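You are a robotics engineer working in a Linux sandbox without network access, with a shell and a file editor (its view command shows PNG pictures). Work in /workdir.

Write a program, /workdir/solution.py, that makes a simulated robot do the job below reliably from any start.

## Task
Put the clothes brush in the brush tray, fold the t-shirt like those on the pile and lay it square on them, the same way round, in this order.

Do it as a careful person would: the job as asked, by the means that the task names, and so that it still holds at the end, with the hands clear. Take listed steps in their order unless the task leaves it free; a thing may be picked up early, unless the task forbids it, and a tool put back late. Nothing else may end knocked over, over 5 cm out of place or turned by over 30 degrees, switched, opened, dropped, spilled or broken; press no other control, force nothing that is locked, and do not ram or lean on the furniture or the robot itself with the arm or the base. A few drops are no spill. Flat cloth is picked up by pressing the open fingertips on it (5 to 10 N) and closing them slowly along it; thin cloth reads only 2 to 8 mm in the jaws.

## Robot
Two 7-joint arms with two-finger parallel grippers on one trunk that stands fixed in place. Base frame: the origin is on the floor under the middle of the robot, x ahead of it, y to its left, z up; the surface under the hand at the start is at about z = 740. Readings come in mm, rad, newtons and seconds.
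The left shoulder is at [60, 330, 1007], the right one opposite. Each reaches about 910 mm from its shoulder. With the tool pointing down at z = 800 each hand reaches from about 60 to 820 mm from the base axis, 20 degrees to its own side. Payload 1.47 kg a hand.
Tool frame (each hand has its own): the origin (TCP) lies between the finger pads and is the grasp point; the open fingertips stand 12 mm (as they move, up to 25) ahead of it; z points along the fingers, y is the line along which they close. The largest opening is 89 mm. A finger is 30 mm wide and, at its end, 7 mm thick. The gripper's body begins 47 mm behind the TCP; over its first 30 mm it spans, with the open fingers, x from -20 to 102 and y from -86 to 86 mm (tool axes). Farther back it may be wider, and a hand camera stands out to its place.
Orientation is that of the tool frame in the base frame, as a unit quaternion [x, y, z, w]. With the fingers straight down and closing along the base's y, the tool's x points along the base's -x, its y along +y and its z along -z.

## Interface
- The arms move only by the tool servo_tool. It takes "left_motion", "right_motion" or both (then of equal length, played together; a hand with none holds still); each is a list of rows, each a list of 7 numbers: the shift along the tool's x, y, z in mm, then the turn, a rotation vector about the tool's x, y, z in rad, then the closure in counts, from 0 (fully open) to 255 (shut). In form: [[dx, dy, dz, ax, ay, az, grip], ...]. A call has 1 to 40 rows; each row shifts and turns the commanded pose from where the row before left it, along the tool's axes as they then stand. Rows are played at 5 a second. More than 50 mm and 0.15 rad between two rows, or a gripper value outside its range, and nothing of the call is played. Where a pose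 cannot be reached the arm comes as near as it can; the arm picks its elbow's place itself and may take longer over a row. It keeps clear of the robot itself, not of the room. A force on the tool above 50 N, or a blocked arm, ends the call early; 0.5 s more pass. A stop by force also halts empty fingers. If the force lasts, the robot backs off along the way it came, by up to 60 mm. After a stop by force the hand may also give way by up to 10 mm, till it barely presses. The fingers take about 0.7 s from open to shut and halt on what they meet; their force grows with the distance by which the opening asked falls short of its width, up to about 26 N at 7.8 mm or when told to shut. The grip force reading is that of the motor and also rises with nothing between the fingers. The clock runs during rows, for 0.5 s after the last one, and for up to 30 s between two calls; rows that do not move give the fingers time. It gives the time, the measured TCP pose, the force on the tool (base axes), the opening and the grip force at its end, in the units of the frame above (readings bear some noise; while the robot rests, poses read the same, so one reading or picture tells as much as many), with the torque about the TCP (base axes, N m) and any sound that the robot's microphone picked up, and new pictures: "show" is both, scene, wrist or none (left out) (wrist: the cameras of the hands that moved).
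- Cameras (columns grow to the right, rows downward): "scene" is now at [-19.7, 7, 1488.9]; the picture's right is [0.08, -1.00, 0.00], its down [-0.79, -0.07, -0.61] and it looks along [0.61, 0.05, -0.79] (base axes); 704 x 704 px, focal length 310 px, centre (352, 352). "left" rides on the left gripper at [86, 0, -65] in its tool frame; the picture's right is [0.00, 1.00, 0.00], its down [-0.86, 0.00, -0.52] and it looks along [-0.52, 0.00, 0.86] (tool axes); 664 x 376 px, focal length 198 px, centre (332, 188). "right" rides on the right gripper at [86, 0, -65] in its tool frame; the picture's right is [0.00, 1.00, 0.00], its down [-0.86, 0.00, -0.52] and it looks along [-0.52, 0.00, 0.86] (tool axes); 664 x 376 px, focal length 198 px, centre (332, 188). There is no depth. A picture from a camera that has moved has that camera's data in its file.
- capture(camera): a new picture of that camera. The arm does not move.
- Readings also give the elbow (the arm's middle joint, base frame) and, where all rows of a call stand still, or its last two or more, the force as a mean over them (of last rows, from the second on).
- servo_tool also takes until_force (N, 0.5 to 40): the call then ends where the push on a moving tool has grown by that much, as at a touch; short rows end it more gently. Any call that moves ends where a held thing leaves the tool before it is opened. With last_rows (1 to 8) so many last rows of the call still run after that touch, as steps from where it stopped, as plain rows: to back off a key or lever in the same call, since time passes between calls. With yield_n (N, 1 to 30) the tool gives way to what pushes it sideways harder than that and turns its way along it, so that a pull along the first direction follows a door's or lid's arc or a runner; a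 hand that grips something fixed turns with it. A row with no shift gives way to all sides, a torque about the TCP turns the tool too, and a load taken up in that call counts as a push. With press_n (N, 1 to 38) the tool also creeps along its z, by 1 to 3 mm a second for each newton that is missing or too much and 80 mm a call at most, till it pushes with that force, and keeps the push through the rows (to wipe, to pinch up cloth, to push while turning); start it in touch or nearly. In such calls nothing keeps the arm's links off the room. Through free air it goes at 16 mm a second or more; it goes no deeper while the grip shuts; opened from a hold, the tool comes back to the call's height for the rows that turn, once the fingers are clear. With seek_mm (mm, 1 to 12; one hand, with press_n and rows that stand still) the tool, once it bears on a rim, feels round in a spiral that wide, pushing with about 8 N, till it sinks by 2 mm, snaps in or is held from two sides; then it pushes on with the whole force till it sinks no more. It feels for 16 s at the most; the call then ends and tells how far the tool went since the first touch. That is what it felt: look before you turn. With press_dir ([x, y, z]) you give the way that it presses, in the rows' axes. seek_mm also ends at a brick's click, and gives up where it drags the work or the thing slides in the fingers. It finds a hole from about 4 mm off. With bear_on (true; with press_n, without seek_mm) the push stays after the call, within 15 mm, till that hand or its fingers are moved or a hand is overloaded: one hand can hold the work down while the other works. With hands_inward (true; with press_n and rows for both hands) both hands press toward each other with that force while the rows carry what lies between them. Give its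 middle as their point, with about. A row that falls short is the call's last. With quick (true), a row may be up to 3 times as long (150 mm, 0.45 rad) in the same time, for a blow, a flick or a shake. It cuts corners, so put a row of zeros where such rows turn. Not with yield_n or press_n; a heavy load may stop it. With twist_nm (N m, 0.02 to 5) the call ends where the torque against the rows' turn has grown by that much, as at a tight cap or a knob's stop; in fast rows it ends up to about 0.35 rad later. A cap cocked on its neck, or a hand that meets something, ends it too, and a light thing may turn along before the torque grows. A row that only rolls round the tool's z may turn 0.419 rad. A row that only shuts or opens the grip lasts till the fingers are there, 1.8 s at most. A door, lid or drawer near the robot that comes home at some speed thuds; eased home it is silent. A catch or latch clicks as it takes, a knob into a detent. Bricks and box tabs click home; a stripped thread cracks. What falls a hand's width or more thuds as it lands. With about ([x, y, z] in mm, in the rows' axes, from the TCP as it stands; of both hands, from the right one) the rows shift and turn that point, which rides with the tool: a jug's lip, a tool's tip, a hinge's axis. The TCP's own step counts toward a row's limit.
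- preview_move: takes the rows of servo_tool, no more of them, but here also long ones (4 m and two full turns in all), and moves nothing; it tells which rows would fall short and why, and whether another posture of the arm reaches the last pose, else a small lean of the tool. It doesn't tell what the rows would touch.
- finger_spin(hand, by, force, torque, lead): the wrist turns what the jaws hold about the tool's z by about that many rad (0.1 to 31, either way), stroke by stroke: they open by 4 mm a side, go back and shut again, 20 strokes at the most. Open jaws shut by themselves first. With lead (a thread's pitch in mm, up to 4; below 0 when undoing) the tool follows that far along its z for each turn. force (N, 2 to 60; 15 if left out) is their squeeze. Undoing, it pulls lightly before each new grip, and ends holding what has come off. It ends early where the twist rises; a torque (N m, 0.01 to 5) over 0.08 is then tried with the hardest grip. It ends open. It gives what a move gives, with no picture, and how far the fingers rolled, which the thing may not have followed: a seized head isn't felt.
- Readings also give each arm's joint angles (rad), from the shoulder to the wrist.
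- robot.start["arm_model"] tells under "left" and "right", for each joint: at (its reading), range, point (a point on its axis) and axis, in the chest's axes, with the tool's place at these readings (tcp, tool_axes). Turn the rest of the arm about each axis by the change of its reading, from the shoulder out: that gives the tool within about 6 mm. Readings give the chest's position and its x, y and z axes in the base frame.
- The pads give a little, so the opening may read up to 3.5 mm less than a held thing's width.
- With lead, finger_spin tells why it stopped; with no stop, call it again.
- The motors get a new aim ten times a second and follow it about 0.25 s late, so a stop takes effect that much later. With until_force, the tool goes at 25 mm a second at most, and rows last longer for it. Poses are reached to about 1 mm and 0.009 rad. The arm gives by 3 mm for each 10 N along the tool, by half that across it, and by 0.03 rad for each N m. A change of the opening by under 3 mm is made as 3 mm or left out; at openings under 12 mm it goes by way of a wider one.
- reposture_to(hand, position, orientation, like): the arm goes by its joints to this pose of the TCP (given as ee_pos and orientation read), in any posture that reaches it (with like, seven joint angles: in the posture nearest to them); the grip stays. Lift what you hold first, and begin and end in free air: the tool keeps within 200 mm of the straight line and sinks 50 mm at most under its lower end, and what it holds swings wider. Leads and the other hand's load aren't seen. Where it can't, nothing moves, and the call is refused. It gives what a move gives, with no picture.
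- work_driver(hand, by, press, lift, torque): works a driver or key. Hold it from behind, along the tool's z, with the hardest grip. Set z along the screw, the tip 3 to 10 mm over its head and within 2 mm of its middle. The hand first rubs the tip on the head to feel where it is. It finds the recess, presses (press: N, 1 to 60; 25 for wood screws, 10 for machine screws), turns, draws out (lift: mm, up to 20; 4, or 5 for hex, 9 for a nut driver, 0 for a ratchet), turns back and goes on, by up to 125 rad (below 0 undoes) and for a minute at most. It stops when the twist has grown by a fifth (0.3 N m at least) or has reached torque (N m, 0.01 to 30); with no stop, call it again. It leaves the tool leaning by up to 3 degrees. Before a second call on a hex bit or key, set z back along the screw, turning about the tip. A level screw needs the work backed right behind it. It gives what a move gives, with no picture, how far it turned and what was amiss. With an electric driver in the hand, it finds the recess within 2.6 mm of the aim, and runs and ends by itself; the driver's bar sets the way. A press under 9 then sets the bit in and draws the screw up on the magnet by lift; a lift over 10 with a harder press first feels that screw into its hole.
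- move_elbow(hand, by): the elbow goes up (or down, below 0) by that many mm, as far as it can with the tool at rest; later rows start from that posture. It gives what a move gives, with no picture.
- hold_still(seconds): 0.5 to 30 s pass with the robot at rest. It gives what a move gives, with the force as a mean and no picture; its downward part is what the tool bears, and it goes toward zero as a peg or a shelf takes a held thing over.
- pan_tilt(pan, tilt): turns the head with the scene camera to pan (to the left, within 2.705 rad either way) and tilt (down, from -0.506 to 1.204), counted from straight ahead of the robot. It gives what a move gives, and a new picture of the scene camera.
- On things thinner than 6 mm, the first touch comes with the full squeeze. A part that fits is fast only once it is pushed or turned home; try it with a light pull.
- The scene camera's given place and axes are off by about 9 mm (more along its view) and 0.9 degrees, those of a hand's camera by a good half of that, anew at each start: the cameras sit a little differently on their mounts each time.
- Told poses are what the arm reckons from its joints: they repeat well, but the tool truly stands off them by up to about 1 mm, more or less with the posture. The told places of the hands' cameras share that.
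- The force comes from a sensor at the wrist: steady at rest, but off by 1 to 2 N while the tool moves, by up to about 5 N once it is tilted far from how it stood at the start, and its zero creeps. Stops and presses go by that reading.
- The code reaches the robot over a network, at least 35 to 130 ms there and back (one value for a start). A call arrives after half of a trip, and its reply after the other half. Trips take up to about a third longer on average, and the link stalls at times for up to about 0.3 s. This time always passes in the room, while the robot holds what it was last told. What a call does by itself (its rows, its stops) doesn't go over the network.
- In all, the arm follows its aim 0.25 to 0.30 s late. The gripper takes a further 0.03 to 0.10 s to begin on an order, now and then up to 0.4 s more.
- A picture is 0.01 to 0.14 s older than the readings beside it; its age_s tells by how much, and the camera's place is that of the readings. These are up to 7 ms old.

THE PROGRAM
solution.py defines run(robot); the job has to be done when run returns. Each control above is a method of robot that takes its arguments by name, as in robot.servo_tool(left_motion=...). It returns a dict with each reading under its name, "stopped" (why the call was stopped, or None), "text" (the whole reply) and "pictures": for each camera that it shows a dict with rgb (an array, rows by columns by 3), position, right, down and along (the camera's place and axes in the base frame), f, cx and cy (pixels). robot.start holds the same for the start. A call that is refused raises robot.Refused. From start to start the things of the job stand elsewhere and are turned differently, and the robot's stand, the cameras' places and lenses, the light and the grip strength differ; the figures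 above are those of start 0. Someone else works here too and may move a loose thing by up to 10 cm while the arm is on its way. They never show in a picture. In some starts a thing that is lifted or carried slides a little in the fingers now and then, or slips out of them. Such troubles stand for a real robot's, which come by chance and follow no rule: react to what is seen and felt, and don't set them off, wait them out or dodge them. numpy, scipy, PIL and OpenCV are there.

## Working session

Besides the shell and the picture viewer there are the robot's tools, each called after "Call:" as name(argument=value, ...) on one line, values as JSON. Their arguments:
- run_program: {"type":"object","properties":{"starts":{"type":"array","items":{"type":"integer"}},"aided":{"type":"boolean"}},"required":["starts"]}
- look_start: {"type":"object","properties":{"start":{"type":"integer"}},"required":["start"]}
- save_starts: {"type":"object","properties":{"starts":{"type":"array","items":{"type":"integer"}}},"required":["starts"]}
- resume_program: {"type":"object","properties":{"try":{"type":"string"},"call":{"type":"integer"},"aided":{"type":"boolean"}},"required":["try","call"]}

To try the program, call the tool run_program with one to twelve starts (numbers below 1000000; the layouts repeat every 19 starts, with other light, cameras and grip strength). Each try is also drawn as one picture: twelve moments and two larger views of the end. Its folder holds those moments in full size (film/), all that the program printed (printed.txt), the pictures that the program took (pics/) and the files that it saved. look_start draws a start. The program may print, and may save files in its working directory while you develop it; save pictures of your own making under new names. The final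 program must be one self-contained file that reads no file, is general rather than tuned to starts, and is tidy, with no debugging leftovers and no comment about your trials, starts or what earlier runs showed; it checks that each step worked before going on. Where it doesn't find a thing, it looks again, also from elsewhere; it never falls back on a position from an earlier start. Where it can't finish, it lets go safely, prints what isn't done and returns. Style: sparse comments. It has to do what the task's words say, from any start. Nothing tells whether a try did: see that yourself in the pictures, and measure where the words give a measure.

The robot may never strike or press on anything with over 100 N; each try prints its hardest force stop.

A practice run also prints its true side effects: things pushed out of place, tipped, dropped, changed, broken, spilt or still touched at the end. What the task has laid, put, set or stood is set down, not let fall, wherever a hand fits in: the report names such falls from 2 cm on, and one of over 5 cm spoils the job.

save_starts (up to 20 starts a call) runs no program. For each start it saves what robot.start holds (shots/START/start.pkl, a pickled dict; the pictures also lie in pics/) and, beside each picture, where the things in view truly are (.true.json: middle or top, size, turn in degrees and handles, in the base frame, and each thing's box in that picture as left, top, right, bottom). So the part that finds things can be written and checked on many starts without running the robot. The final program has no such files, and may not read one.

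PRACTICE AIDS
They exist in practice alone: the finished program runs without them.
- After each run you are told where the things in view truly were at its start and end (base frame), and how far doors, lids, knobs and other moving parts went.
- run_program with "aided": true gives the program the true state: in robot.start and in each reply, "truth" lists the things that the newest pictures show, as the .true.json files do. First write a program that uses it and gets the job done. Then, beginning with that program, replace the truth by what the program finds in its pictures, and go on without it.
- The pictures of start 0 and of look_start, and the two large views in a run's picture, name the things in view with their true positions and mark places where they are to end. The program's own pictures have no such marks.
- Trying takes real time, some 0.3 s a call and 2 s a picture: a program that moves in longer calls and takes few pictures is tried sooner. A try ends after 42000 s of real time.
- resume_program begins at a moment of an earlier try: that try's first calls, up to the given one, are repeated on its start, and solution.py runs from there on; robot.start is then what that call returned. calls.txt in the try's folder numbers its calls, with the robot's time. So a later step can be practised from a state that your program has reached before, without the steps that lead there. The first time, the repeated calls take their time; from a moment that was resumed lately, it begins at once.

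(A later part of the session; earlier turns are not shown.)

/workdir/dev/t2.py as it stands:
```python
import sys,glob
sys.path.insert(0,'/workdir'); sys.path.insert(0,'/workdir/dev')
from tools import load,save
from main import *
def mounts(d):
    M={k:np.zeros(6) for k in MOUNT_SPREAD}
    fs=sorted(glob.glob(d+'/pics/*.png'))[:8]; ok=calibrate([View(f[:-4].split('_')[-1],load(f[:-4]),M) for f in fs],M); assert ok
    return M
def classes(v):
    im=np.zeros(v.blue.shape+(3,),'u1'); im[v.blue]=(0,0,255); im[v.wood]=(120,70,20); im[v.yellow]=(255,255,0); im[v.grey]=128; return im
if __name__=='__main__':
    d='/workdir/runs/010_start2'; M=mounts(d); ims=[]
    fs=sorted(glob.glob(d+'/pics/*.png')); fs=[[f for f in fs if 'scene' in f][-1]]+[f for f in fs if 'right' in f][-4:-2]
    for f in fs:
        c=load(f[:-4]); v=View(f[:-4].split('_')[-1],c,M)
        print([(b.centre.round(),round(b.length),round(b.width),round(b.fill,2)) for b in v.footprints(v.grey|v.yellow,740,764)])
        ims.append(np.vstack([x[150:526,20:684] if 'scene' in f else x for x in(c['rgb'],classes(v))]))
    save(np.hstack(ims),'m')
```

View /workdir/view/m.png

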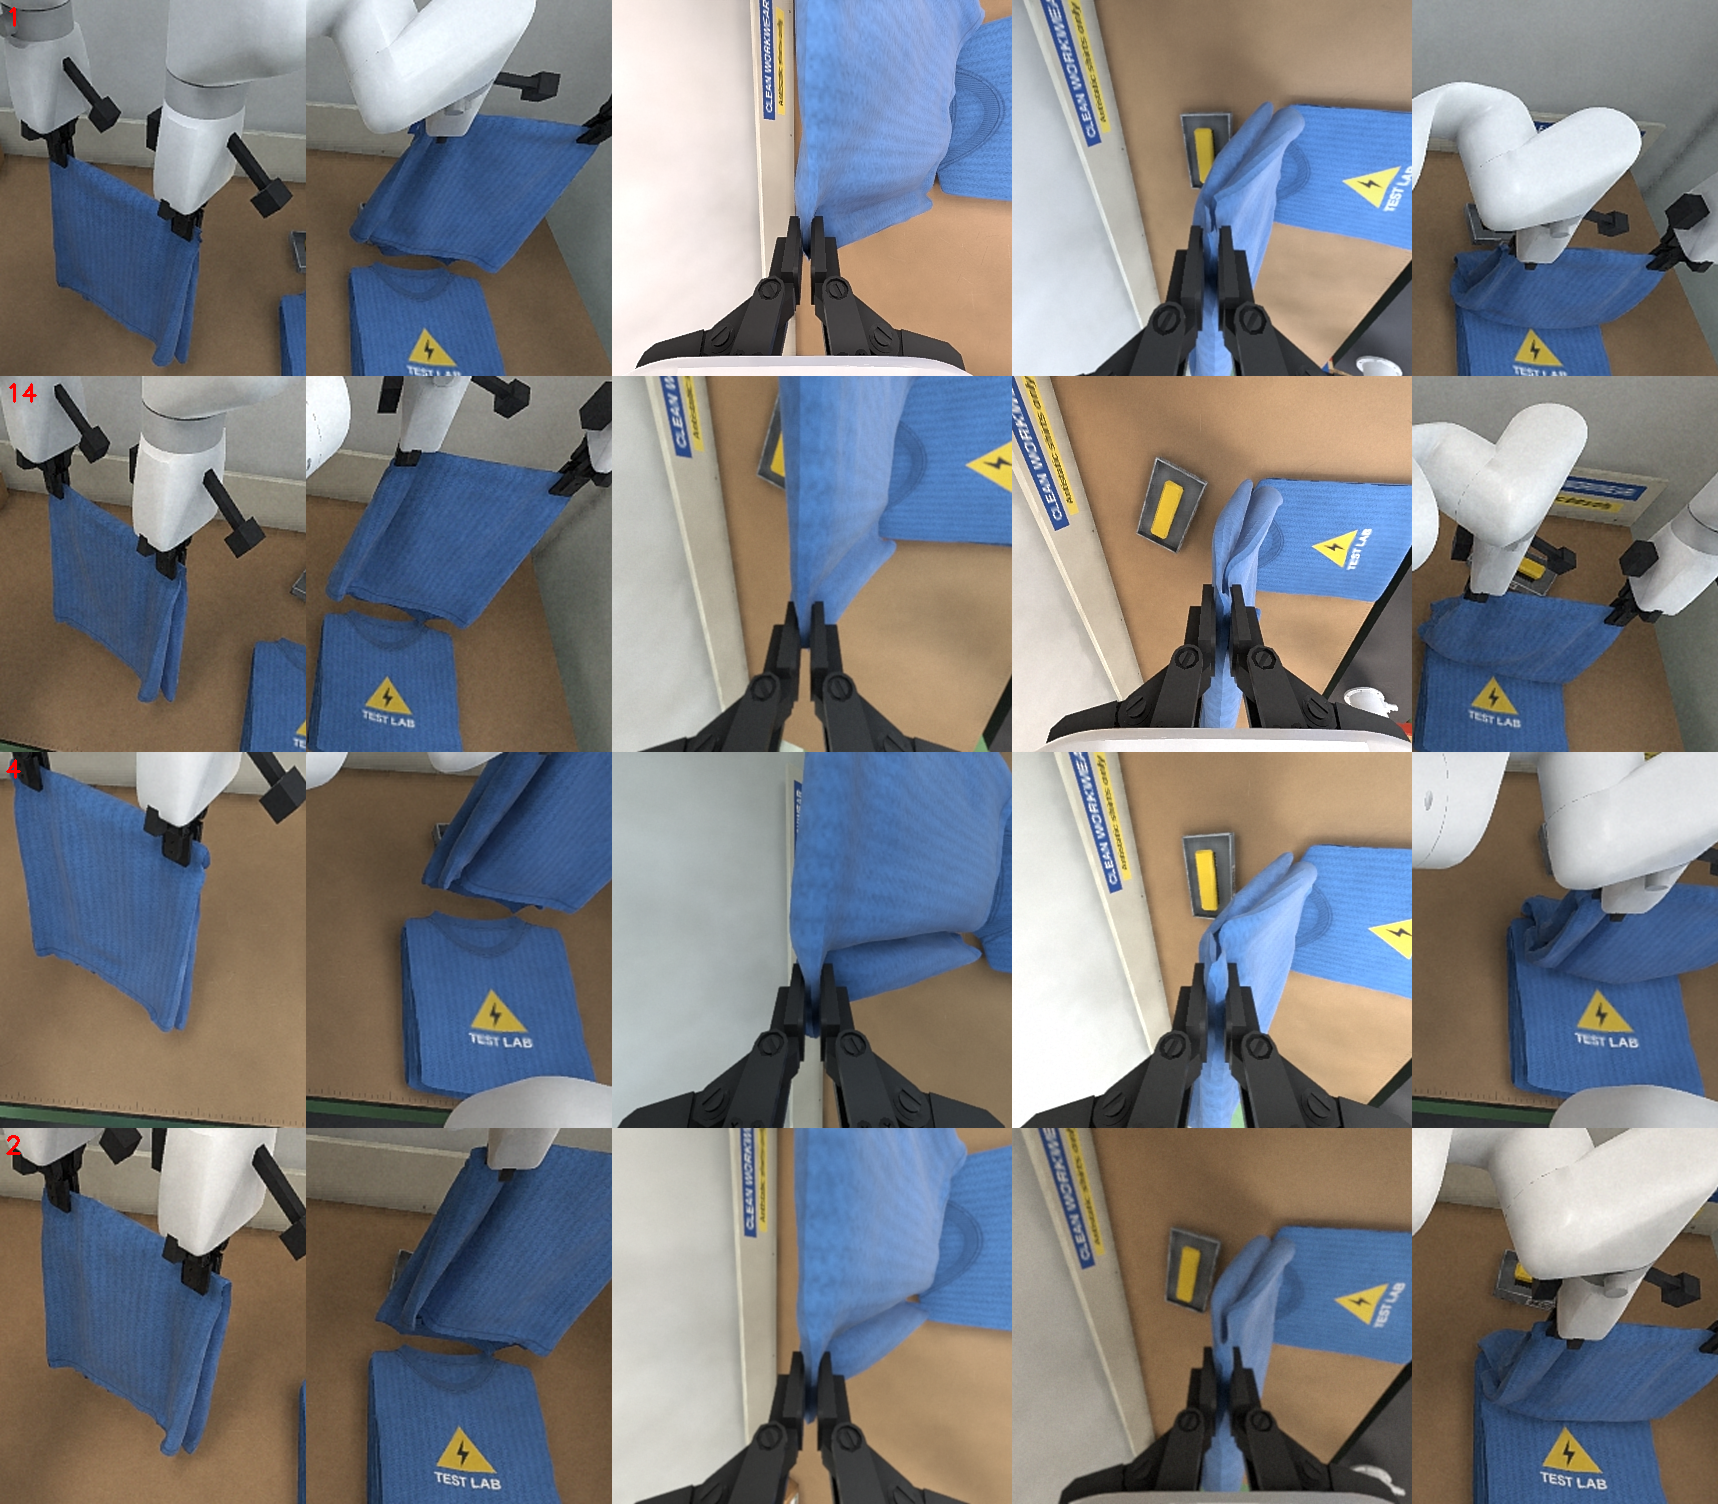

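```bash
cd /workdir; ls dev; wc -l dev/main.py; cat dev/main.py
```

```text
colours.py
cuffv.py
d1.py
e1.py
e2.py
e3.py
e4.py
e5.py
e6.py
e7.py
f1.py
f2.py
f3.py
final.py
g1.py
g2.py
hang.py
hangv.py
hem.py
inter.py
kin.py
lib.py
lib1.py
lib2.py
m008.pkl
m009.pkl
main.py
main012.py
main013.py
mk.py
proxy.py
pw.py
scenes.py
sheet.py
sidev.py
stage.py
t2.py
t3.py
t4.py
t5.py
t6.py
t7.py
t8.py
takev.py
tcal.py
tfind.py
tk.py
tops.py
tw.py
tz.py
v.py
855 dev/main.py
"""Puts the clothes brush in its tray, folds the t-shirt like those on the pile and lays it on them."""
from collections import namedtuple

import cv2
import numpy as np
from scipy import ndimage
from scipy.optimize import least_squares
from scipy.spatial import cKDTree
from scipy.spatial.transform import Rotation as Rot
from scipy.stats import theilslopes

TABLE = 740.0
CLOTH = TABLE + 2.0
RIM = TABLE + 24.0
BRUSH_GRIP = TABLE + 35.0
FOLD_DEPTH = 45.0
HANDOVER = np.array([600.0, 0.0])
OPEN, SHUT = 89.0, 0.0
SIDE = {'left': 1, 'right': -1}
CAMERA_PLACE = np.array([86.0, 0.0, -65.0])
MOUNT_SPREAD = {'left': (3.0, 0.005), 'right': (3.0, 0.005), 'scene': (6.0, 0.01)}  # mm, rad
WOOD_TONE = -0.21
CELL = 2.0
GRID = np.stack(np.meshgrid(np.arange(60, 1000, CELL), np.arange(-950, 1000, CELL), indexing='ij'), -1)

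# Hand camera stations: place, height, heading, lean.
LOOKOUTS = [{'left': ((620, 300), 1150, 0, 15), 'right': ((620, -250), 1150, 0, 15)},
            {'left': ((480, 430), 1150, 80, 10), 'right': ((420, -400), 1150, -80, 10)},
            {'left': ((520, 600), 1150, 20, 15), 'right': ((680, -450), 1150, -30, 22)},
            {'left': ((450, 150), 1180, 40, 15), 'right': ((420, -560), 1180, -80, 15)}]

# Where to take a cloth edge: the inner finger stands depth inside the edge, the other one outside it.
Spot = namedtuple('Spot', 'edge outward axes depth opening')


class Stuck(Exception):
    """The job cannot go on."""


# ---------------------------------------------------------------- geometry

def unit(degrees):
    return np.array([np.cos(np.radians(degrees)), np.sin(np.radians(degrees))])


def bearing(vector):
    return np.degrees(np.arctan2(vector[1], vector[0]))


def wrap(angle, middle=0, span=360):
    return (angle - middle + span / 2) % span - span / 2 + middle


def spin(axis, degrees):
    return Rot.from_euler(axis, degrees, degrees=True).as_matrix()


def pointing(heading=0, lean=0, toward=0):
    """Fingers down, camera toward the heading, fingertips leaning toward a bearing."""
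    return spin('z', toward) @ spin('y', -lean) @ spin('z', heading - toward) @ np.diag([1.0, -1, -1])


def across_edge(outward, pitch=0, roll=0):
    """Jaws closing along a bearing; the fingertips lean along it by pitch and to its left by roll."""
    return spin('z', outward) @ spin('y', -pitch) @ spin('x', roll) @ pointing(-90)


def from_shoulder(hand, point):
    offset = np.asarray(point[:2], float) - [60, 330 * SIDE[hand]]
    return np.linalg.norm(offset), bearing(offset)


def reach_lean(hand, point):
    """The lean, and its bearing, with which a hand gets down to a far point."""
    distance, toward = from_shoulder(hand, point)
    return np.clip((distance - 700) / 4, 0, 30), toward


def tcp_for(tip, axes, width=4):
    """The TCP that puts the lowest fingertip corner at the height of tip."""
    ahead = np.sqrt(55 ** 2 - (width / 2 - 9) ** 2) - 30
    return np.asarray(tip, float) - ahead * axes[:, 2] + [0, 0, 15 * abs(axes[2, 0])]


class Box:
    """The rectangle round a set of grid points; yaw is along its length."""

    def __init__(self, points, yaw=None):
        if yaw is None:
            _, size, yaw = cv2.minAreaRect(points.astype(np.float32))
            yaw = wrap(yaw + 90 * (size[1] > size[0]), 0, 180)
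        self.points, self.yaw = points, yaw
        self.along, self.left = unit(yaw), unit(yaw + 90)
        u, v = points @ self.along, points @ self.left
        self.centre = (self.along * (u.max() + u.min()) + self.left * (v.max() + v.min())) / 2
        self.length, self.width = np.ptp(u) + CELL, np.ptp(v) + CELL
        self.fill = len(points) * CELL ** 2 / (self.length * self.width)

    def local(self, points):
        return (points - self.centre) @ self.along, (points - self.centre) @ self.left

    def at(self, u, v=0):
        return self.centre + u * self.along + v * self.left

    def covers(self, points, margin=0):
        u, v = self.local(points)
        return (abs(u) < self.length / 2 + margin) & (abs(v) < self.width / 2 + margin)

    def sides(self, stations):
        """Right and left edge at stations along the length."""
        u, v = self.local(self.points)
        cuts = [v[abs(u - station) < 4] for station in stations]
        return np.array([(cut.min(), cut.max()) if len(cut) else (0, 0) for cut in cuts]).T

    def ends(self, offset):
        u, v = self.local(self.points)
        cut = u[abs(v - offset) < 10]
        return (cut.min(), cut.max()) if len(cut) else (0, 0)

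    def agrees(self, other, shift=8, turn=5):
        return np.linalg.norm(self.centre - other.centre) < shift and abs(wrap(self.yaw - other.yaw, 0, 180)) < turn


def garment_box(points, yaw):
    """A box laid on the middle line of a folded garment that lies roughly along yaw."""
    box = Box(points, wrap(Box(points).yaw, yaw, 90))
    stations = np.linspace(20 - box.length / 2, box.length / 2 - 60, 15)
    box = Box(points, box.yaw + np.degrees(theilslopes(box.sides(stations).mean(0), stations)[0]))
    box.centre = box.at(0, np.median(box.sides(stations).mean(0)))
    return box


class OpenSide:
    """Side seam, hem corner and sleeve opening on one side of a shirt that lies with its hem toward the robot."""

    def __init__(self, points, side):
        box = Box(points, 0)
        stations = np.arange(100, 340, 12) - box.length / 2
        slope, offset = theilslopes(box.sides(stations)[int(side > 0)], stations, method='joint')[:2]
        self.yaw = np.degrees(np.arctan(slope))
        self.along, self.out = unit(self.yaw), side * unit(self.yaw + 90)
        origin = box.at(0, offset)
        u, v = (points - origin) @ self.along, (points - origin) @ self.out
        hem = np.median([u[abs(v + inset) < 6].min(initial=np.inf) for inset in range(40, 240, 20)])
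        self.corner, self.length = origin + hem * self.along, u.max() - hem
        self.has_sleeve = np.isfinite(hem) and np.sum(v > 30) * CELL ** 2 > 5000
        if self.has_sleeve:
            sleeve = np.flatnonzero(v > 25)
            tip, lower = points[np.argmax(v + 0.3 * u)], points[sleeve[np.argmin((u - 0.3 * v)[sleeve])]]
            opening = (lower - tip) / np.linalg.norm(lower - tip)
            self.cuff_out = unit(bearing(opening) - 90 * side)
            self.cuffs = [tip + k * opening for k in (40, 50, 65, 80)]


# ---------------------------------------------------------------- vision

class View:
    """A picture, its colour classes and its camera pose with the mount error taken out."""

    def __init__(self, camera, picture, mounts):
        self.camera, self.mounts = camera, mounts
        self.f, self.middle = picture['f'], np.array([picture['cx'], picture['cy']]) - 0.5
        self.told_place = np.array(picture['position'], float)
        self.told_axes = Rot.from_matrix(np.array([picture[k] for k in ('right', 'down', 'along')], float).T)
        r, g, b = np.moveaxis(cv2.GaussianBlur(np.asarray(picture['rgb'], np.float32), (0, 0), 0.7), 2, 0)
        self.blueness = (b - r) / (b + r + 20)
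        # The table's tone gives the colour cast away.
        tones = self.sample(self.blueness, self.to_pixels(GRID[80::8, 100:-100:8], TABLE))
        self.blueness += WOOD_TONE - np.median(np.append(tones[(tones < -0.1) & (tones > -0.42)], [WOOD_TONE] * 20))
        self.blue = self.blueness > 0.15
        yellow = ((2 * g - r - b) / (r + g + b + 30) > 0.09) & (r > 0.92 * g) & (self.blueness < -0.2)
        glare = np.minimum(r, g) > 232
        self.yellow = ndimage.binary_propagation(yellow, mask=yellow | glare)
        self.wood = (self.blueness < WOOD_TONE / 2) & (r > 0.98 * g) & ~self.yellow
        self.grey = ~(self.blue | self.yellow | self.wood)

    def pose(self, mount=None):
        mount = self.mounts[self.camera] if mount is None else mount
        return (self.told_place + self.told_axes.apply(mount[:3]),
                (self.told_axes * Rot.from_rotvec(mount[3:])).as_matrix())

    def to_plane(self, pixels, z, mount=None):
        place, axes = self.pose(mount)
        rays = np.c_[(pixels - self.middle) / self.f, np.ones(len(pixels))] @ axes.T
        return place[:2] + rays[:, :2] * ((z - place[2]) / np.minimum(rays[:, 2:], -1e-3))

    def to_pixels(self, points, z):
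        place, axes = self.pose()
        local = (points - place[:2]) @ axes[:2] + (z - place[2]) * axes[2]
        return np.clip(self.middle + self.f * local[..., :2] / np.maximum(local[..., 2:], 1e-3), -9, 9999)

    @staticmethod
    def sample(image, pixels):
        return ndimage.map_coordinates(image.astype(np.float32), [pixels[..., 1], pixels[..., 0]], order=1)

    def shows(self, mask, z, points=GRID):
        """Which points of the plane at height z fall on a mask of the picture."""
        return self.sample(mask, self.to_pixels(points, z)) > 0.5

    def footprints(self, mask, low, high):
        """Boxes round the things of a mask that stand between two heights and are wholly in view, largest first."""
        plan = ndimage.binary_opening(self.shows(mask, low) & self.shows(mask, high), iterations=2)
        seen = ndimage.binary_erosion(self.shows(np.ones(mask.shape), high), iterations=2)
        return [Box(GRID[part]) for part in parts(plan) if seen[part].all()]

    def cloth(self):
        """Blue cloth together with what is printed on it."""
        holes, _ = ndimage.label(~self.blue)
        return self.blue | (np.bincount(holes.ravel())[holes] < 0.03 * self.blue.size) & \
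            ndimage.binary_fill_holes(self.blue)

    def outline(self):
        """Sub-pixel points and outward normals where blue cloth borders on the table."""
        contours, _ = cv2.findContours(self.blue.astype(np.uint8), cv2.RETR_EXTERNAL, cv2.CHAIN_APPROX_NONE)
        points = np.concatenate([np.zeros((0, 1, 2)), *contours])[::2, 0]
        soft = cv2.GaussianBlur(self.blue.astype(np.float32), (0, 0), 2.5)
        normals = -np.stack([self.sample(np.gradient(soft, axis=a), points) for a in (1, 0)], 1)
        normals /= np.linalg.norm(normals, axis=1, keepdims=True) + 1e-9
        steps = np.arange(-3, 4.6, 0.5)
        probes = points[:, None] + steps[:, None] * normals[:, None]
        good = (self.sample(self.wood, probes[:, -1]) > 0.9) & (self.sample(self.blue, probes[:, 0]) > 0.9)
        profile = self.sample(self.blueness, probes[good])
        inside = np.clip((profile - profile[:, -1:]) / (profile[:, :1] - profile[:, -1:]), 0, 1)
        shift = steps[0] + 0.5 * (inside.sum(1) - 0.5)
        return points[good] + shift[:, None] * normals[good], normals[good]

    def edge_on_table(self, pixels, normals, mount=None):
        """Places, normals and mm per pixel of outline points."""
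        points = self.to_plane(pixels, CLOTH, mount)
        along = self.to_plane(pixels + normals[:, ::-1] * [1, -1], CLOTH, mount) - points
        across = along[:, ::-1] * [1, -1] / np.linalg.norm(along, axis=1, keepdims=True)
        scale = np.sum(across * (self.to_plane(pixels + normals, CLOTH, mount) - points), 1)
        return points, across * np.sign(scale)[:, None], np.abs(scale)


def parts(plan, least=2000):
    """The connected parts of a plan, largest first."""
    labels, _ = ndimage.label(plan)
    areas = np.bincount(labels.ravel())[1:] * CELL ** 2
    return [labels == k + 1 for k in np.argsort(-areas) if areas[k] > least]


def calibrate(views, mounts):
    """Sets the mount errors that bring the flat shirt's outline to one place in all views; tells if that worked."""
    names = list(MOUNT_SPREAD)
    spread = np.concatenate([np.repeat(MOUNT_SPREAD[name], 3) for name in names])
    found = parts(views[-1].shows(views[-1].blue, CLOTH))
    if not found:
        return False
    shirt, rest = cKDTree(GRID[found[0]]), cKDTree(np.concatenate([GRID[:1, 0]] + [GRID[p] for p in found[1:]]))
    edges = []
    for view in views:
        pixels, normals = view.outline()
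        points, _, scale = view.edge_on_table(pixels, normals)
        keep = (scale < 6) & (shirt.query(points)[0] < np.minimum(80, rest.query(points)[0]))
        edges.append((pixels[keep], normals[keep]))

    def mount(x, camera):
        return (x * spread).reshape(-1, 6)[names.index(camera)]

    def residuals(x, pairs):
        points = [v.to_plane(e[0], CLOTH, mount(x, v.camera)) for v, e in zip(views, edges)]
        gaps = [np.sum((points[i][m] - points[j][k]) * n, 1) / s for i, j, m, k, n, s in pairs]
        return np.concatenate(gaps + [np.tile(x / 2, 4)])

    x = np.zeros(len(spread))
    for gate in (60, 40, 25, 15, 10, 8, 8):
        flat = [v.edge_on_table(*e, mount(x, v.camera)) for v, e in zip(views, edges)]
        pairs = []
        for i, (pi, ni, si) in enumerate(flat):
            for j, (pj, nj, sj) in enumerate(flat[:i]):
                if len(pi) and len(pj):
                    gap, k = cKDTree(np.c_[pj, gate * nj]).query(np.c_[pi, gate * ni])
                    m = np.flatnonzero((gap < gate) & (np.sum(ni * nj[k], 1) > 0.93))
                    pairs.append((i, j, m, k[m], (ni[m] + nj[k[m]]) / 2, np.hypot(si[m], sj[k[m]])))
        fit = least_squares(residuals, x, args=(pairs,), loss='soft_l1', f_scale=gate / 16, max_nfev=6)
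        x = fit.x
    good = len(fit.fun) > 2000 and np.median(np.abs(fit.fun)) < 0.3
    if good:
        mounts.update({name: mount(x, name) for name in names})
    return good


def find_brush(view):
    boxes = view.footprints(view.yellow, TABLE + 21, TABLE + 31)
    return next((b for b in boxes if 110 < b.length < 175 and 16 < b.width < 65 and b.fill > 0.65), None)


def find_tray(view):
    boxes = view.footprints(view.grey | ndimage.binary_dilation(view.yellow, iterations=3), TABLE, RIM)
    return next((b for b in boxes if 180 < b.length < 230 and 105 < b.width < 145 and b.fill > 0.75), None)


def find_pile(view, z=TABLE + 26):
    """The folded garments; their yaw runs from the lettering of the print to its sign, toward the collar."""
    for box in view.footprints(view.cloth(), z, z):
        sign = box.points[view.shows(view.yellow, z, box.points)]
        lettering = box.points[view.shows(view.grey, z, box.points)]
        if 300 < box.length < 450 and 220 < box.width < 350 and box.fill > 0.8 and len(sign) > 150 and len(lettering):
            box = garment_box(box.points, bearing(sign.mean(0) - lettering.mean(0)))
            box.sign = view.to_pixels(sign.mean(0), z)
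            return box
    return None


def print_height(views):
    """Height of the pile's top, from two views of the sign on it."""
    heights = np.arange(TABLE, TABLE + 150)
    tracks = [np.concatenate([v.to_plane(find_pile(v).sign[None], z) for z in heights]) for v in views]
< truncated lines 363-645 >
...]
            if None in offsets:
                break
            offsets = dict(zip(todo, np.full(len(todo), np.mean(offsets)) if level else offsets))
            arms.must({hand: [stand(hand, offsets[hand], height) for height in (30, -0.5)] for hand in todo}, step=15)
            arms.move({hand: (arms.place(hand) - np.r_[spot.outward, 0] * (spot.opening / 2 - 3), None, SHUT)
                       for hand, spot in todo.items()}, rows=6, hold=3, press_n=force + 1.5 * attempt)
            for hand, spot in todo.items():
                if least < arms.width(hand) < 16:
                    held[hand] = spot.edge + spot.outward * (offsets[hand] - spot.depth)
                else:
                    self.release({hand: (spot.outward, -4)}, spot.opening, dip=-2)
            if len(held) == len(spots):
                return held
        if held:
            self.release({hand: (spots[hand].outward, 0) for hand in held})
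        return None

    def carry(self, ways, **options):
        self.arms.must(ways, **options)
        if not all(self.arms.holds(hand) for hand in ways):
            raise Stuck('the shirt slipped out of the fingers')

    def release(self, strokes, opening=45, dip=2):
        """Opens, strokes (direction, length) the pinched edge flat with one finger, backs off it and lifts."""
        arms, ways = self.arms, {}
        for hand, (direction, length) in strokes.items():
            out = np.r_[direction, 0]
            start = arms.place(hand) + out * (opening / 2 - 4)
            ways[hand] = [(start - [0, 0, dip], None, opening), (start + out * (length + 4),),
                          (start + out * max(0, length - 8) + [0, 0, 18],)]
        arms.move(ways, rows=3)
        if not arms.shift(strokes, [0, 0, 60]):
            for hand, (direction, _) in strokes.items():
                arms.shift([hand], np.r_[-30 * direction, 50])

    # ---- folding

    def fold_sides(self):
        points = self.shirt()
        right, left = OpenSide(points, -1), OpenSide(points, 1)
        if not (right.has_sleeve and left.has_sleeve and abs(right.yaw) < 20):
            raise Stuck('the shirt does not lie flat with its hem toward the robot')
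        half = (right.corner - left.corner) @ right.out / 2
        # The first fold also draws the shirt toward the middle, where both hands reach its other side.
        middle = max(20, self.pile.points[:, 1].max() + 178)
        for side in (-1, 1):
            for _ in range(3):
                marks = OpenSide(points, side)
                if not marks.has_sleeve:
                    break
                self.fold_side(marks, side, half, min(0, middle - marks.corner[1] - half) if side < 0 else 0)
                points = self.shirt()
            if OpenSide(points, side).has_sleeve:
                raise Stuck('a side of the shirt could not be folded in')

    def fold_side(self, marks, side, half, drift):
        arms = self.arms
        far, near = ('left', 'right') if side > 0 else ('right', 'left')
        slant = wrap(bearing(marks.cuff_out) - bearing(marks.out))
        cuff = next((point for point in marks.cuffs if not self.tray.covers(point + 20 * marks.cuff_out, 28)), marks.cuffs[-1])
        # On the left the near hand leans back, out from under the other arm.
        back = 10 * (side > 0)
        arms.home()
        arms.must({far: ([450, 330 * side, 950], pointing()), near: ([400, -250 * side, 950], pointing())})
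        held = self.pinch({
            far: Spot(cuff, marks.cuff_out, pointing(marks.yaw + slant, 12, marks.yaw + slant), 42, 52),
            near: Spot(marks.corner + 35 * marks.along, marks.out, pointing(marks.yaw, -back, marks.yaw), 32, 60)}, CLOTH)
        if not held:
            return
        # The fold tapers toward the hem, so that the lower half will hide behind the upper one.
        at_shoulder, taper = self.pile.width / 2 + 1, 4
        start = marks.corner + marks.out * (at_shoulder - taper - half)
        out = unit(bearing(marks.out) + side * np.degrees(taper / marks.length))
        drag, angles = np.array([0, drift]), np.linspace(0, np.pi, 11)[1:]
        if drift < -5:
            self.carry({hand: [(tcp_for([*held[hand] + 5 * out, CLOTH + 50], arms.axes(hand)),),
                               (tcp_for([*held[hand] + drag - 20 * out, CLOTH + 70], arms.axes(hand)),)]
                        for hand in held}, step=30)
            angles = angles[3:]
        ways = {hand: [] for hand in held}
        for angle in angles:
            sin, cos, done = np.sin(angle), np.cos(angle), angle / np.pi
            for hand in held:
                radius = (held[hand] - start) @ out
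                z = CLOTH + (1.02 * radius - 14) * (0.55 * sin + 0.45 * (1 - abs(cos))) + 14 * done
                axes = pointing(marks.yaw, -back * (1 - done), marks.yaw)
                if hand == far:
                    heading = marks.yaw + slant * cos
                    axes = pointing(heading, 12 + 15 * sin + 18 * done * (side < 0), heading)
                    z += 2 * done * (side > 0)
                ways[hand].append((tcp_for([*held[hand] + drag - out * radius * (1 - cos), z], axes), axes))
        self.carry(ways)
        self.release({far: (marks.cuff_out - 2 * (marks.cuff_out @ out) * out, 57), near: (-out, 35)})
        arms.move({near: (arms.place(near) + [30, -250 * side, 30],), far: (arms.place(far) + [-60, 40 * side, 60],)})

    def fold_hem(self):
        for _ in range(3):
            strip = garment_box(self.shirt(CLOTH + 3), 0)
            if strip.length < 1.5 * self.pile.length:
                break
            if abs(strip.width - self.pile.width) > 60:
                raise Stuck('the shirt is not folded to the width of the pile')
            self.bring_hem_up(strip)
        package = garment_box(self.shirt(CLOTH + 8), 0)
        if abs(package.length - self.pile.length) > 60:
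            raise Stuck('the shirt is not folded to the length of the pile')
        return package

    def bring_hem_up(self, strip):
        arms, depth, inset, tilt = self.arms, 32, 35, 4.7
        hem, neck = strip.ends(0)
        right, left = strip.sides([hem + 40, hem + 60]).mean(1)
        offsets = {'left': left - inset, 'right': right + inset}
        arms.must({hand: ([330, strip.centre[1] + 200 * side, 950], pointing(80 * side)) for hand, side in SIDE.items()})
        held = self.pinch({hand: Spot(strip.at(hem, offsets[hand]), -strip.along,
                                      pointing(strip.yaw + 90 * side, tilt, strip.yaw), depth, 48)
                           for hand, side in SIDE.items()}, CLOTH + 3, level=True)
        if not held:
            return
        # Lifting the hem draws the collar end within reach.
        self.carry({hand: (tcp_for([*held[hand] + 10 * strip.along + 2 * side * strip.left, CLOTH + 320], arms.axes(hand)),)
                    for hand, side in SIDE.items()}, step=35, hold=1)
        gap = np.clip(2 * (self.pile.length - 9) - (neck - hem), 15, 80)
        end = self.collar_end(strip, hem) - strip.along * (gap + depth)
        radius = (neck - hem - gap) / 2 - depth
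        ways = {hand: [] for hand in SIDE}
        for angle in np.linspace(np.pi / 2, np.pi, 6):
            z = CLOTH + 0.95 * radius * (0.45 * np.sin(angle) + 0.55 * (1 + np.cos(angle))) + 22 * angle / np.pi
            for hand, side in SIDE.items():
                point = end - strip.along * radius * (1 + np.cos(angle)) + strip.left * side * ((left - right) / 2 - inset + 2)
                ways[hand].append((tcp_for([*point, z], arms.axes(hand)),))
        self.carry(ways, step=40)
        self.release({hand: (strip.along, 40) for hand in SIDE})

    def collar_end(self, strip, hem):
        """The middle of the neckline, seen while the hem is held up."""
        u, v = strip.local(GRID)
        beyond = (u > hem + 300) & (abs(v) < strip.width / 2 + 30)
        for camera in ('left', 'right', 'scene'):
            view = self.view(camera)
            found = parts(view.shows(view.blue, CLOTH + 3) & beyond, 15000)
            if found:
                end = Box(GRID[found[0]], strip.yaw)
                right, left = end.sides(end.length / 2 - np.array([60, 75, 90])).mean(1)
                if abs(left - right - strip.width) < 40:
                    return end.at(end.ends((left + right) / 2)[1], (left + right) / 2)
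        raise Stuck('the collar was not seen')

    # ---- onto the pile

    def turn_package(self, package):
        """Slides the folded shirt round under the fingertips, so that its fold faces away from the robot."""
        arms, opening, angle = self.arms, 60, 150 - package.yaw
        goal = np.array([440, max(80, self.pile.points[:, 1].max() + 260)])
        spots = {'left': (75, 45, -90), 'right': (-135, -45, -70)}
        lean = reach_lean('left', package.at(75, 45))[0]

        def stand(hand, done, z):
            u, v, heading = spots[hand]
            yaw = package.yaw + angle * done
            point = package.centre + (goal - package.centre) * min(1, 2.5 * done) + u * unit(yaw) + v * unit(yaw + 90)
            axes = pointing(yaw + heading, lean * max(0, 1 - 3 * done) * (hand == 'left'))
            return tcp_for([*point, z + abs(axes[2, 1]) * opening / 2], axes, opening), axes, opening

        arms.must({hand: stand(hand, 0, TABLE + 70) for hand in SIDE})
        arms.must({hand: stand(hand, 0, TABLE + 10) for hand in SIDE}, step=18)
        arms.move({hand: (None,) for hand in SIDE}, rows=3, press_n=4)
        z = {hand: arms.place(hand)[2] - stand(hand, 0, 0)[0][2] for hand in SIDE}
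        arms.move({hand: [stand(hand, done, z[hand]) for done in np.linspace(0, 1, 24)[1:]] for hand in SIDE}, press_n=4)
        arms.shift(SIDE, [0, 0, 90])

    def measure_package(self):
        package = garment_box(self.shirt(CLOTH + 12), 150)
        above, = self.look({'right': (package.at(-70), 1150, package.yaw - 180, 15)})
        points = self.shirt_in(above, CLOTH + 12)
        package = package if points is None else garment_box(points, package.yaw)
        if abs(package.yaw - 150) > 25 or abs(package.length - self.pile.length) > 60:
            raise Stuck('the folded shirt did not turn as one piece')
        return package

    def take_package(self):
        for _ in range(3):
            package = self.measure_package()
            outward, half = package.yaw - 180, package.width / 2 - 28
            fold = np.mean([package.ends(side * half)[0] for side in (1, -1)])
            self.arms.must({'left': ([*package.at(fold, -half - 70), 900], pointing(outward - 80)),
                            'right': ([*package.at(fold, half + 50), 900], pointing(outward - 80))})
            held = self.pinch({hand: Spot(package.at(fold, -side * half), -package.along, across_edge(outward), FOLD_DEPTH, 62)
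                               for hand, side in SIDE.items()}, CLOTH + 6, force=7, level=True)
            if held:
                return package, (held['left'] + held['right']) / 2, half
        raise Stuck('the folded shirt could not be picked up')

    def lay_on_pile(self, package, grip, half):
        """Hangs the shirt by its fold, lands the collar on the pile's and lays the rest toward the robot, front up."""
        pile, outward = self.pile, package.yaw - 180
        hang = package.length - FOLD_DEPTH + 26
        high, low = self.pile_top + hang + 13, self.pile_top + 39
        landing, last = pile.at(package.length / 2 - 10), pile.at(FOLD_DEPTH - 5 - package.length / 2)
        stretch = np.clip((from_shoulder('left', landing + half * pile.left)[0] - 620) / 180, 0.3, 1)
        lead = 12

        def ways(stations):
            result = {hand: [] for hand in SIDE}
            for point, z, yaw, far, near in stations:
                axes = {'left': across_edge(yaw, 50 * stretch * far - 10 * near, -25 * stretch * far),
                        'right': across_edge(yaw, 25 * stretch * far - 20 * near)}
                for hand, side in SIDE.items():
                    tip = np.r_[point + side * half * unit(yaw + 90), z] + side * lead / 2 * np.r_[-near * pile.along, far]
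                    result[hand].append((tip + [0, 0, 10] - 15 * axes[hand][:, 2], axes[hand]))
            return result

        raised = grip + package.along * hang / 2
        self.carry(ways([(grip + package.along * hang / 4, CLOTH + 0.45 * hang, outward, 0, 0),
                         (raised, CLOTH + 0.9 * hang, outward, 0, 0), (raised, high, outward, 0, 0)]), step=35)
        self.carry(ways([(raised + (landing - raised) * f, high, outward + (pile.yaw - outward) * f, f, 0)
                         for f in (1 - np.cos(np.linspace(0, np.pi, 25)[1:])) / 2]), hold=3)
        self.carry(ways([(last + (landing - last) * f, low + (high - low) * f ** 1.15, pile.yaw, f, 1 - f)
                         for f in np.linspace(1, 0, 15)[1:]]))
        self.release({hand: (-pile.along, 30) for hand in SIDE}, opening=30, dip=0)
        self.arms.move({'left': (self.arms.place('left') + [120, 150, 100],),
                        'right': (self.arms.place('right') + [120, 0, 100],)})
        self.arms.move({'left': ([400, 330, 1000], pointing()), 'right': ([420, -400, 1000], pointing(-60))})

    def check_pile(self):
        self.arms.home()
        above, = self.look({'right': (self.pile.centre + [0, -20], 1180, -90, 15)})
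        laid = find_pile(above, self.pile_top + 28)
        self.arms.park()
        if not laid or abs(wrap(laid.yaw - self.pile.yaw)) > 8:
            raise Stuck('the shirt does not lie square on the pile with its front up')
        u, v = self.pile.local(laid.points)
        beyond = np.r_[np.array([u.max(), -u.min()]) - self.pile.length / 2,
                       np.array([v.max(), -v.min()]) - self.pile.width / 2]
        print('Edges beyond those of the pile (collar, fold, left, right): %.0f, %.0f, %.0f, %.0f mm' % tuple(beyond))
        if np.abs(beyond).max() > 25:
            raise Stuck('the shirt lies off the edges of the pile')

    def fold_shirt(self):
        self.measure_pile()
        self.fold_sides()
        self.turn_package(self.fold_hem())

    def stack_shirt(self):
        self.measure_pile()
        self.arms.home()
        self.lay_on_pile(*self.take_package())
        self.check_pile()


def run(robot):
    job = Job(robot)
    steps = [('find the things', job.survey), ('put the brush in the tray', job.stow_brush),
             ('fold the shirt', job.fold_shirt), ('lay the shirt on the pile', job.stack_shirt),
             ('see that the brush is still in the tray', job.stow_brush)]
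    for k, (_, step) in enumerate(steps):
        try:
            step()
        except (Stuck, robot.Refused) as trouble:
            print(f'Stopped: {trouble}. Not done: {", ".join(name for name, _ in steps[k:])}.')
            job.arms.let_go()
            return
    print('Done: the brush is in the tray and the folded shirt lies on the pile.')
```

```bash
cd /workdir/dev; cat mk.py proxy.py f3.py; cat final.py
```

```text
import sys
src=open('/workdir/dev/main.py').read(); assert "'''" not in src
open('/workdir/solution.py','w').write("SRC=r'''"+src+"'''\n"+open('/workdir/dev/proxy.py').read()+open('/workdir/dev/'+sys.argv[1]).read())
import time,sys,traceback
import numpy as np
STARTS= {309.9: 0, 287.7: 1, 346.1: 2, 361.0: 3, 336.2: 4, 341.5: 5, 295.0: 6, 361.1: 7, 315.6: 8, 358.1: 9, 346.9: 10, 343.0: 11, 302.1: 12, 309.7: 13, 279.0: 14, 301.6: 15, 338.1: 16, 316.1: 17, 365.5: 18}
def log(*a):
    with open('log.txt','a') as f: print(*a,file=f)
class Proxy:
    def __init__(s,r): s.r=r; s.start=r.start; s.Refused=r.Refused; s.n=0; s.t0=time.time()
    def __getattr__(s,name):
        def call(**k):
            s.n+=1; fr=sys._getframe(1); st=[]
            while fr and len(st)<6:
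                if fr.f_code.co_name not in('move','must','run','<module>','<dictcomp>','<listcomp>','carry','shift'): st.append(fr.f_code.co_name)
                fr=fr.f_back
            try: o=getattr(s.r,name)(**k)
            except s.Refused as e: log(s.n,name,'REFUSED',e); raise
            hs=[h for h in('left','right') if h+'_motion' in k or k.get('hand')==h]
            log(f"#{s.n} [{time.time()-s.t0:.0f}s clk {o.get('clock')}] {name} {k.get('camera','')} {'<'.join(st[:3])}",*[f"\n    {h} p={o[h+'_ee_pos']} F={o[h+'_wrist_force']} w={o[h+'_grip_width']} q={np.round(o[h+'_joint angles'],2).tolist()} el={np.round(o[h+'_elbow']).tolist()}" for h in hs])
            extra=[l for l in o['text'].split('\n') if not l.startswith(('left_','right_','clock','chest','head','stops so far')) and 'joints allow' not in l]
            if extra and name!='capture': log('    TEXT',extra)
            for t in o.get('truth',[]):
                if k.get('camera')=='scene' and ('shirt' in t['name']): log('    TRUTH',{a:b for a,b in t.items() if a!='box'})
            return o
        return call
def build(subs=()):
    src=SRC
    for a,b in subs:
        assert a in src,a
        src=src.replace(a,b)
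    G={'__name__':'job','log':log}; exec(src,G); return G
def I(i): return [("package.width / 2 - 28",f"package.width / 2 - {i}")]
def C(c): return [("(40, 50, 65, 80)",f"({c}, 65, 80)")]
def Ld(l): return [("lead = 12",f"lead = {l}")]
PIC=[("outward, 0, 0)]), step=35)","outward, 0, 0)]), step=35); self.view('scene')"),("/ 2]), hold=3)","/ 2]), hold=3); self.view('scene'); self.view('left'); self.view('right')"),
("""for f in np.linspace(1, 0, 15)[1:]]))""","""for f in np.linspace(1, 0, 15)[1:7]])); self.view('scene')
        self.carry(ways([(last + (landing - last) * f, low + (high - low) * f ** 1.15, pile.yaw, f, 1 - f) for f in np.linspace(1, 0, 15)[7:]])); self.view('scene')""")]
VAR={1:I(28)+C(62),2:I(40),3:I(40)+C(62),6:I(40),17:I(28)+C(62),16:I(28),0:I(28),4:I(40)+C(62),7:I(40),14:I(28),9:I(40)+C(62),13:I(28)+C(62)}
def side_views(G,job):
    a=job.arms
    if job.pile is None: return
    a.home(); job.view('scene'); c=job.pile.centre
    for hand,s in (('right',-1),('left',1)):
        R=G['pointing'](90*s,30,-90*s); P=np.r_[c+[0,s*330],890]-R@G['CAMERA_PLACE']
        a.move({hand:[(P+[0,0,80],R),(P,)]},hold=1); job.view(hand); a.shift([hand],[0,0,100])
    a.home()
def run(robot):
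    S=STARTS[round(robot.start['pictures']['scene']['f'],1)]; G=build(VAR[S]+PIC); jobs=[]; Job=G['Job']
    class J(Job):
        def __init__(s,r): Job.__init__(s,r); jobs.append(s)
    G['Job']=J; G['run'](Proxy(robot)); side_views(G,jobs[0])
import sys,glob,os
sys.path.insert(0,'/workdir'); sys.path.insert(0,'/workdir/dev')
from t2 import *
def rect(v,rgb,c,yaw,z,L=480,W=400,s=1.0):
    u=np.arange(L/2,-L/2,-s); w=np.arange(W/2,-W/2,-s)
    P=c+u[:,None,None]*unit(yaw)+w[None,:,None]*unit(yaw+90)
    px=v.to_pixels(P,z).astype('f4')
    return cv2.remap(rgb,px[...,0],px[...,1],cv2.INTER_CUBIC)
if __name__=='__main__':
    run=sys.argv[1]; tiles=[]
    for s in sys.argv[2:]:
        d=f'/workdir/runs/{run}_start{s}'; M=mounts(d)
        fs=sorted(glob.glob(d+'/pics/*right.png'))[1:]
        cands=[f for f in fs if load(f[:-4])['position'][2]>1170 and load(f[:-4])['position'][1]<-200]
        c0,c1=load(cands[0][:-4]),load(cands[-1][:-4])
        v0,v1=View('right',c0,M),View('right',c1,M)
        p=find_pile(v0,766)
        im=rect(v1,c1['rgb'],p.centre,p.yaw,float(os.environ.get('z',790)))
        for m,col in((0,(255,0,0)),(15,(255,255,0))):
            cv2.rectangle(im,(int(200-p.width/2-m),int(240-p.length/2-m)),(int(200+p.width/2+m),int(240+p.length/2+m)),col,1)
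        cv2.putText(im,f'{s} {p.length:.0f}x{p.width:.0f} {p.centre.round()}',(5,15),0,.5,(255,255,255),1)
        tiles.append(im)
    n=4
    while len(tiles)%n: tiles.append(tiles[0]*0)
    save(np.vstack([np.hstack(tiles[i:i+n]) for i in range(0,len(tiles),n)]),'m')
```

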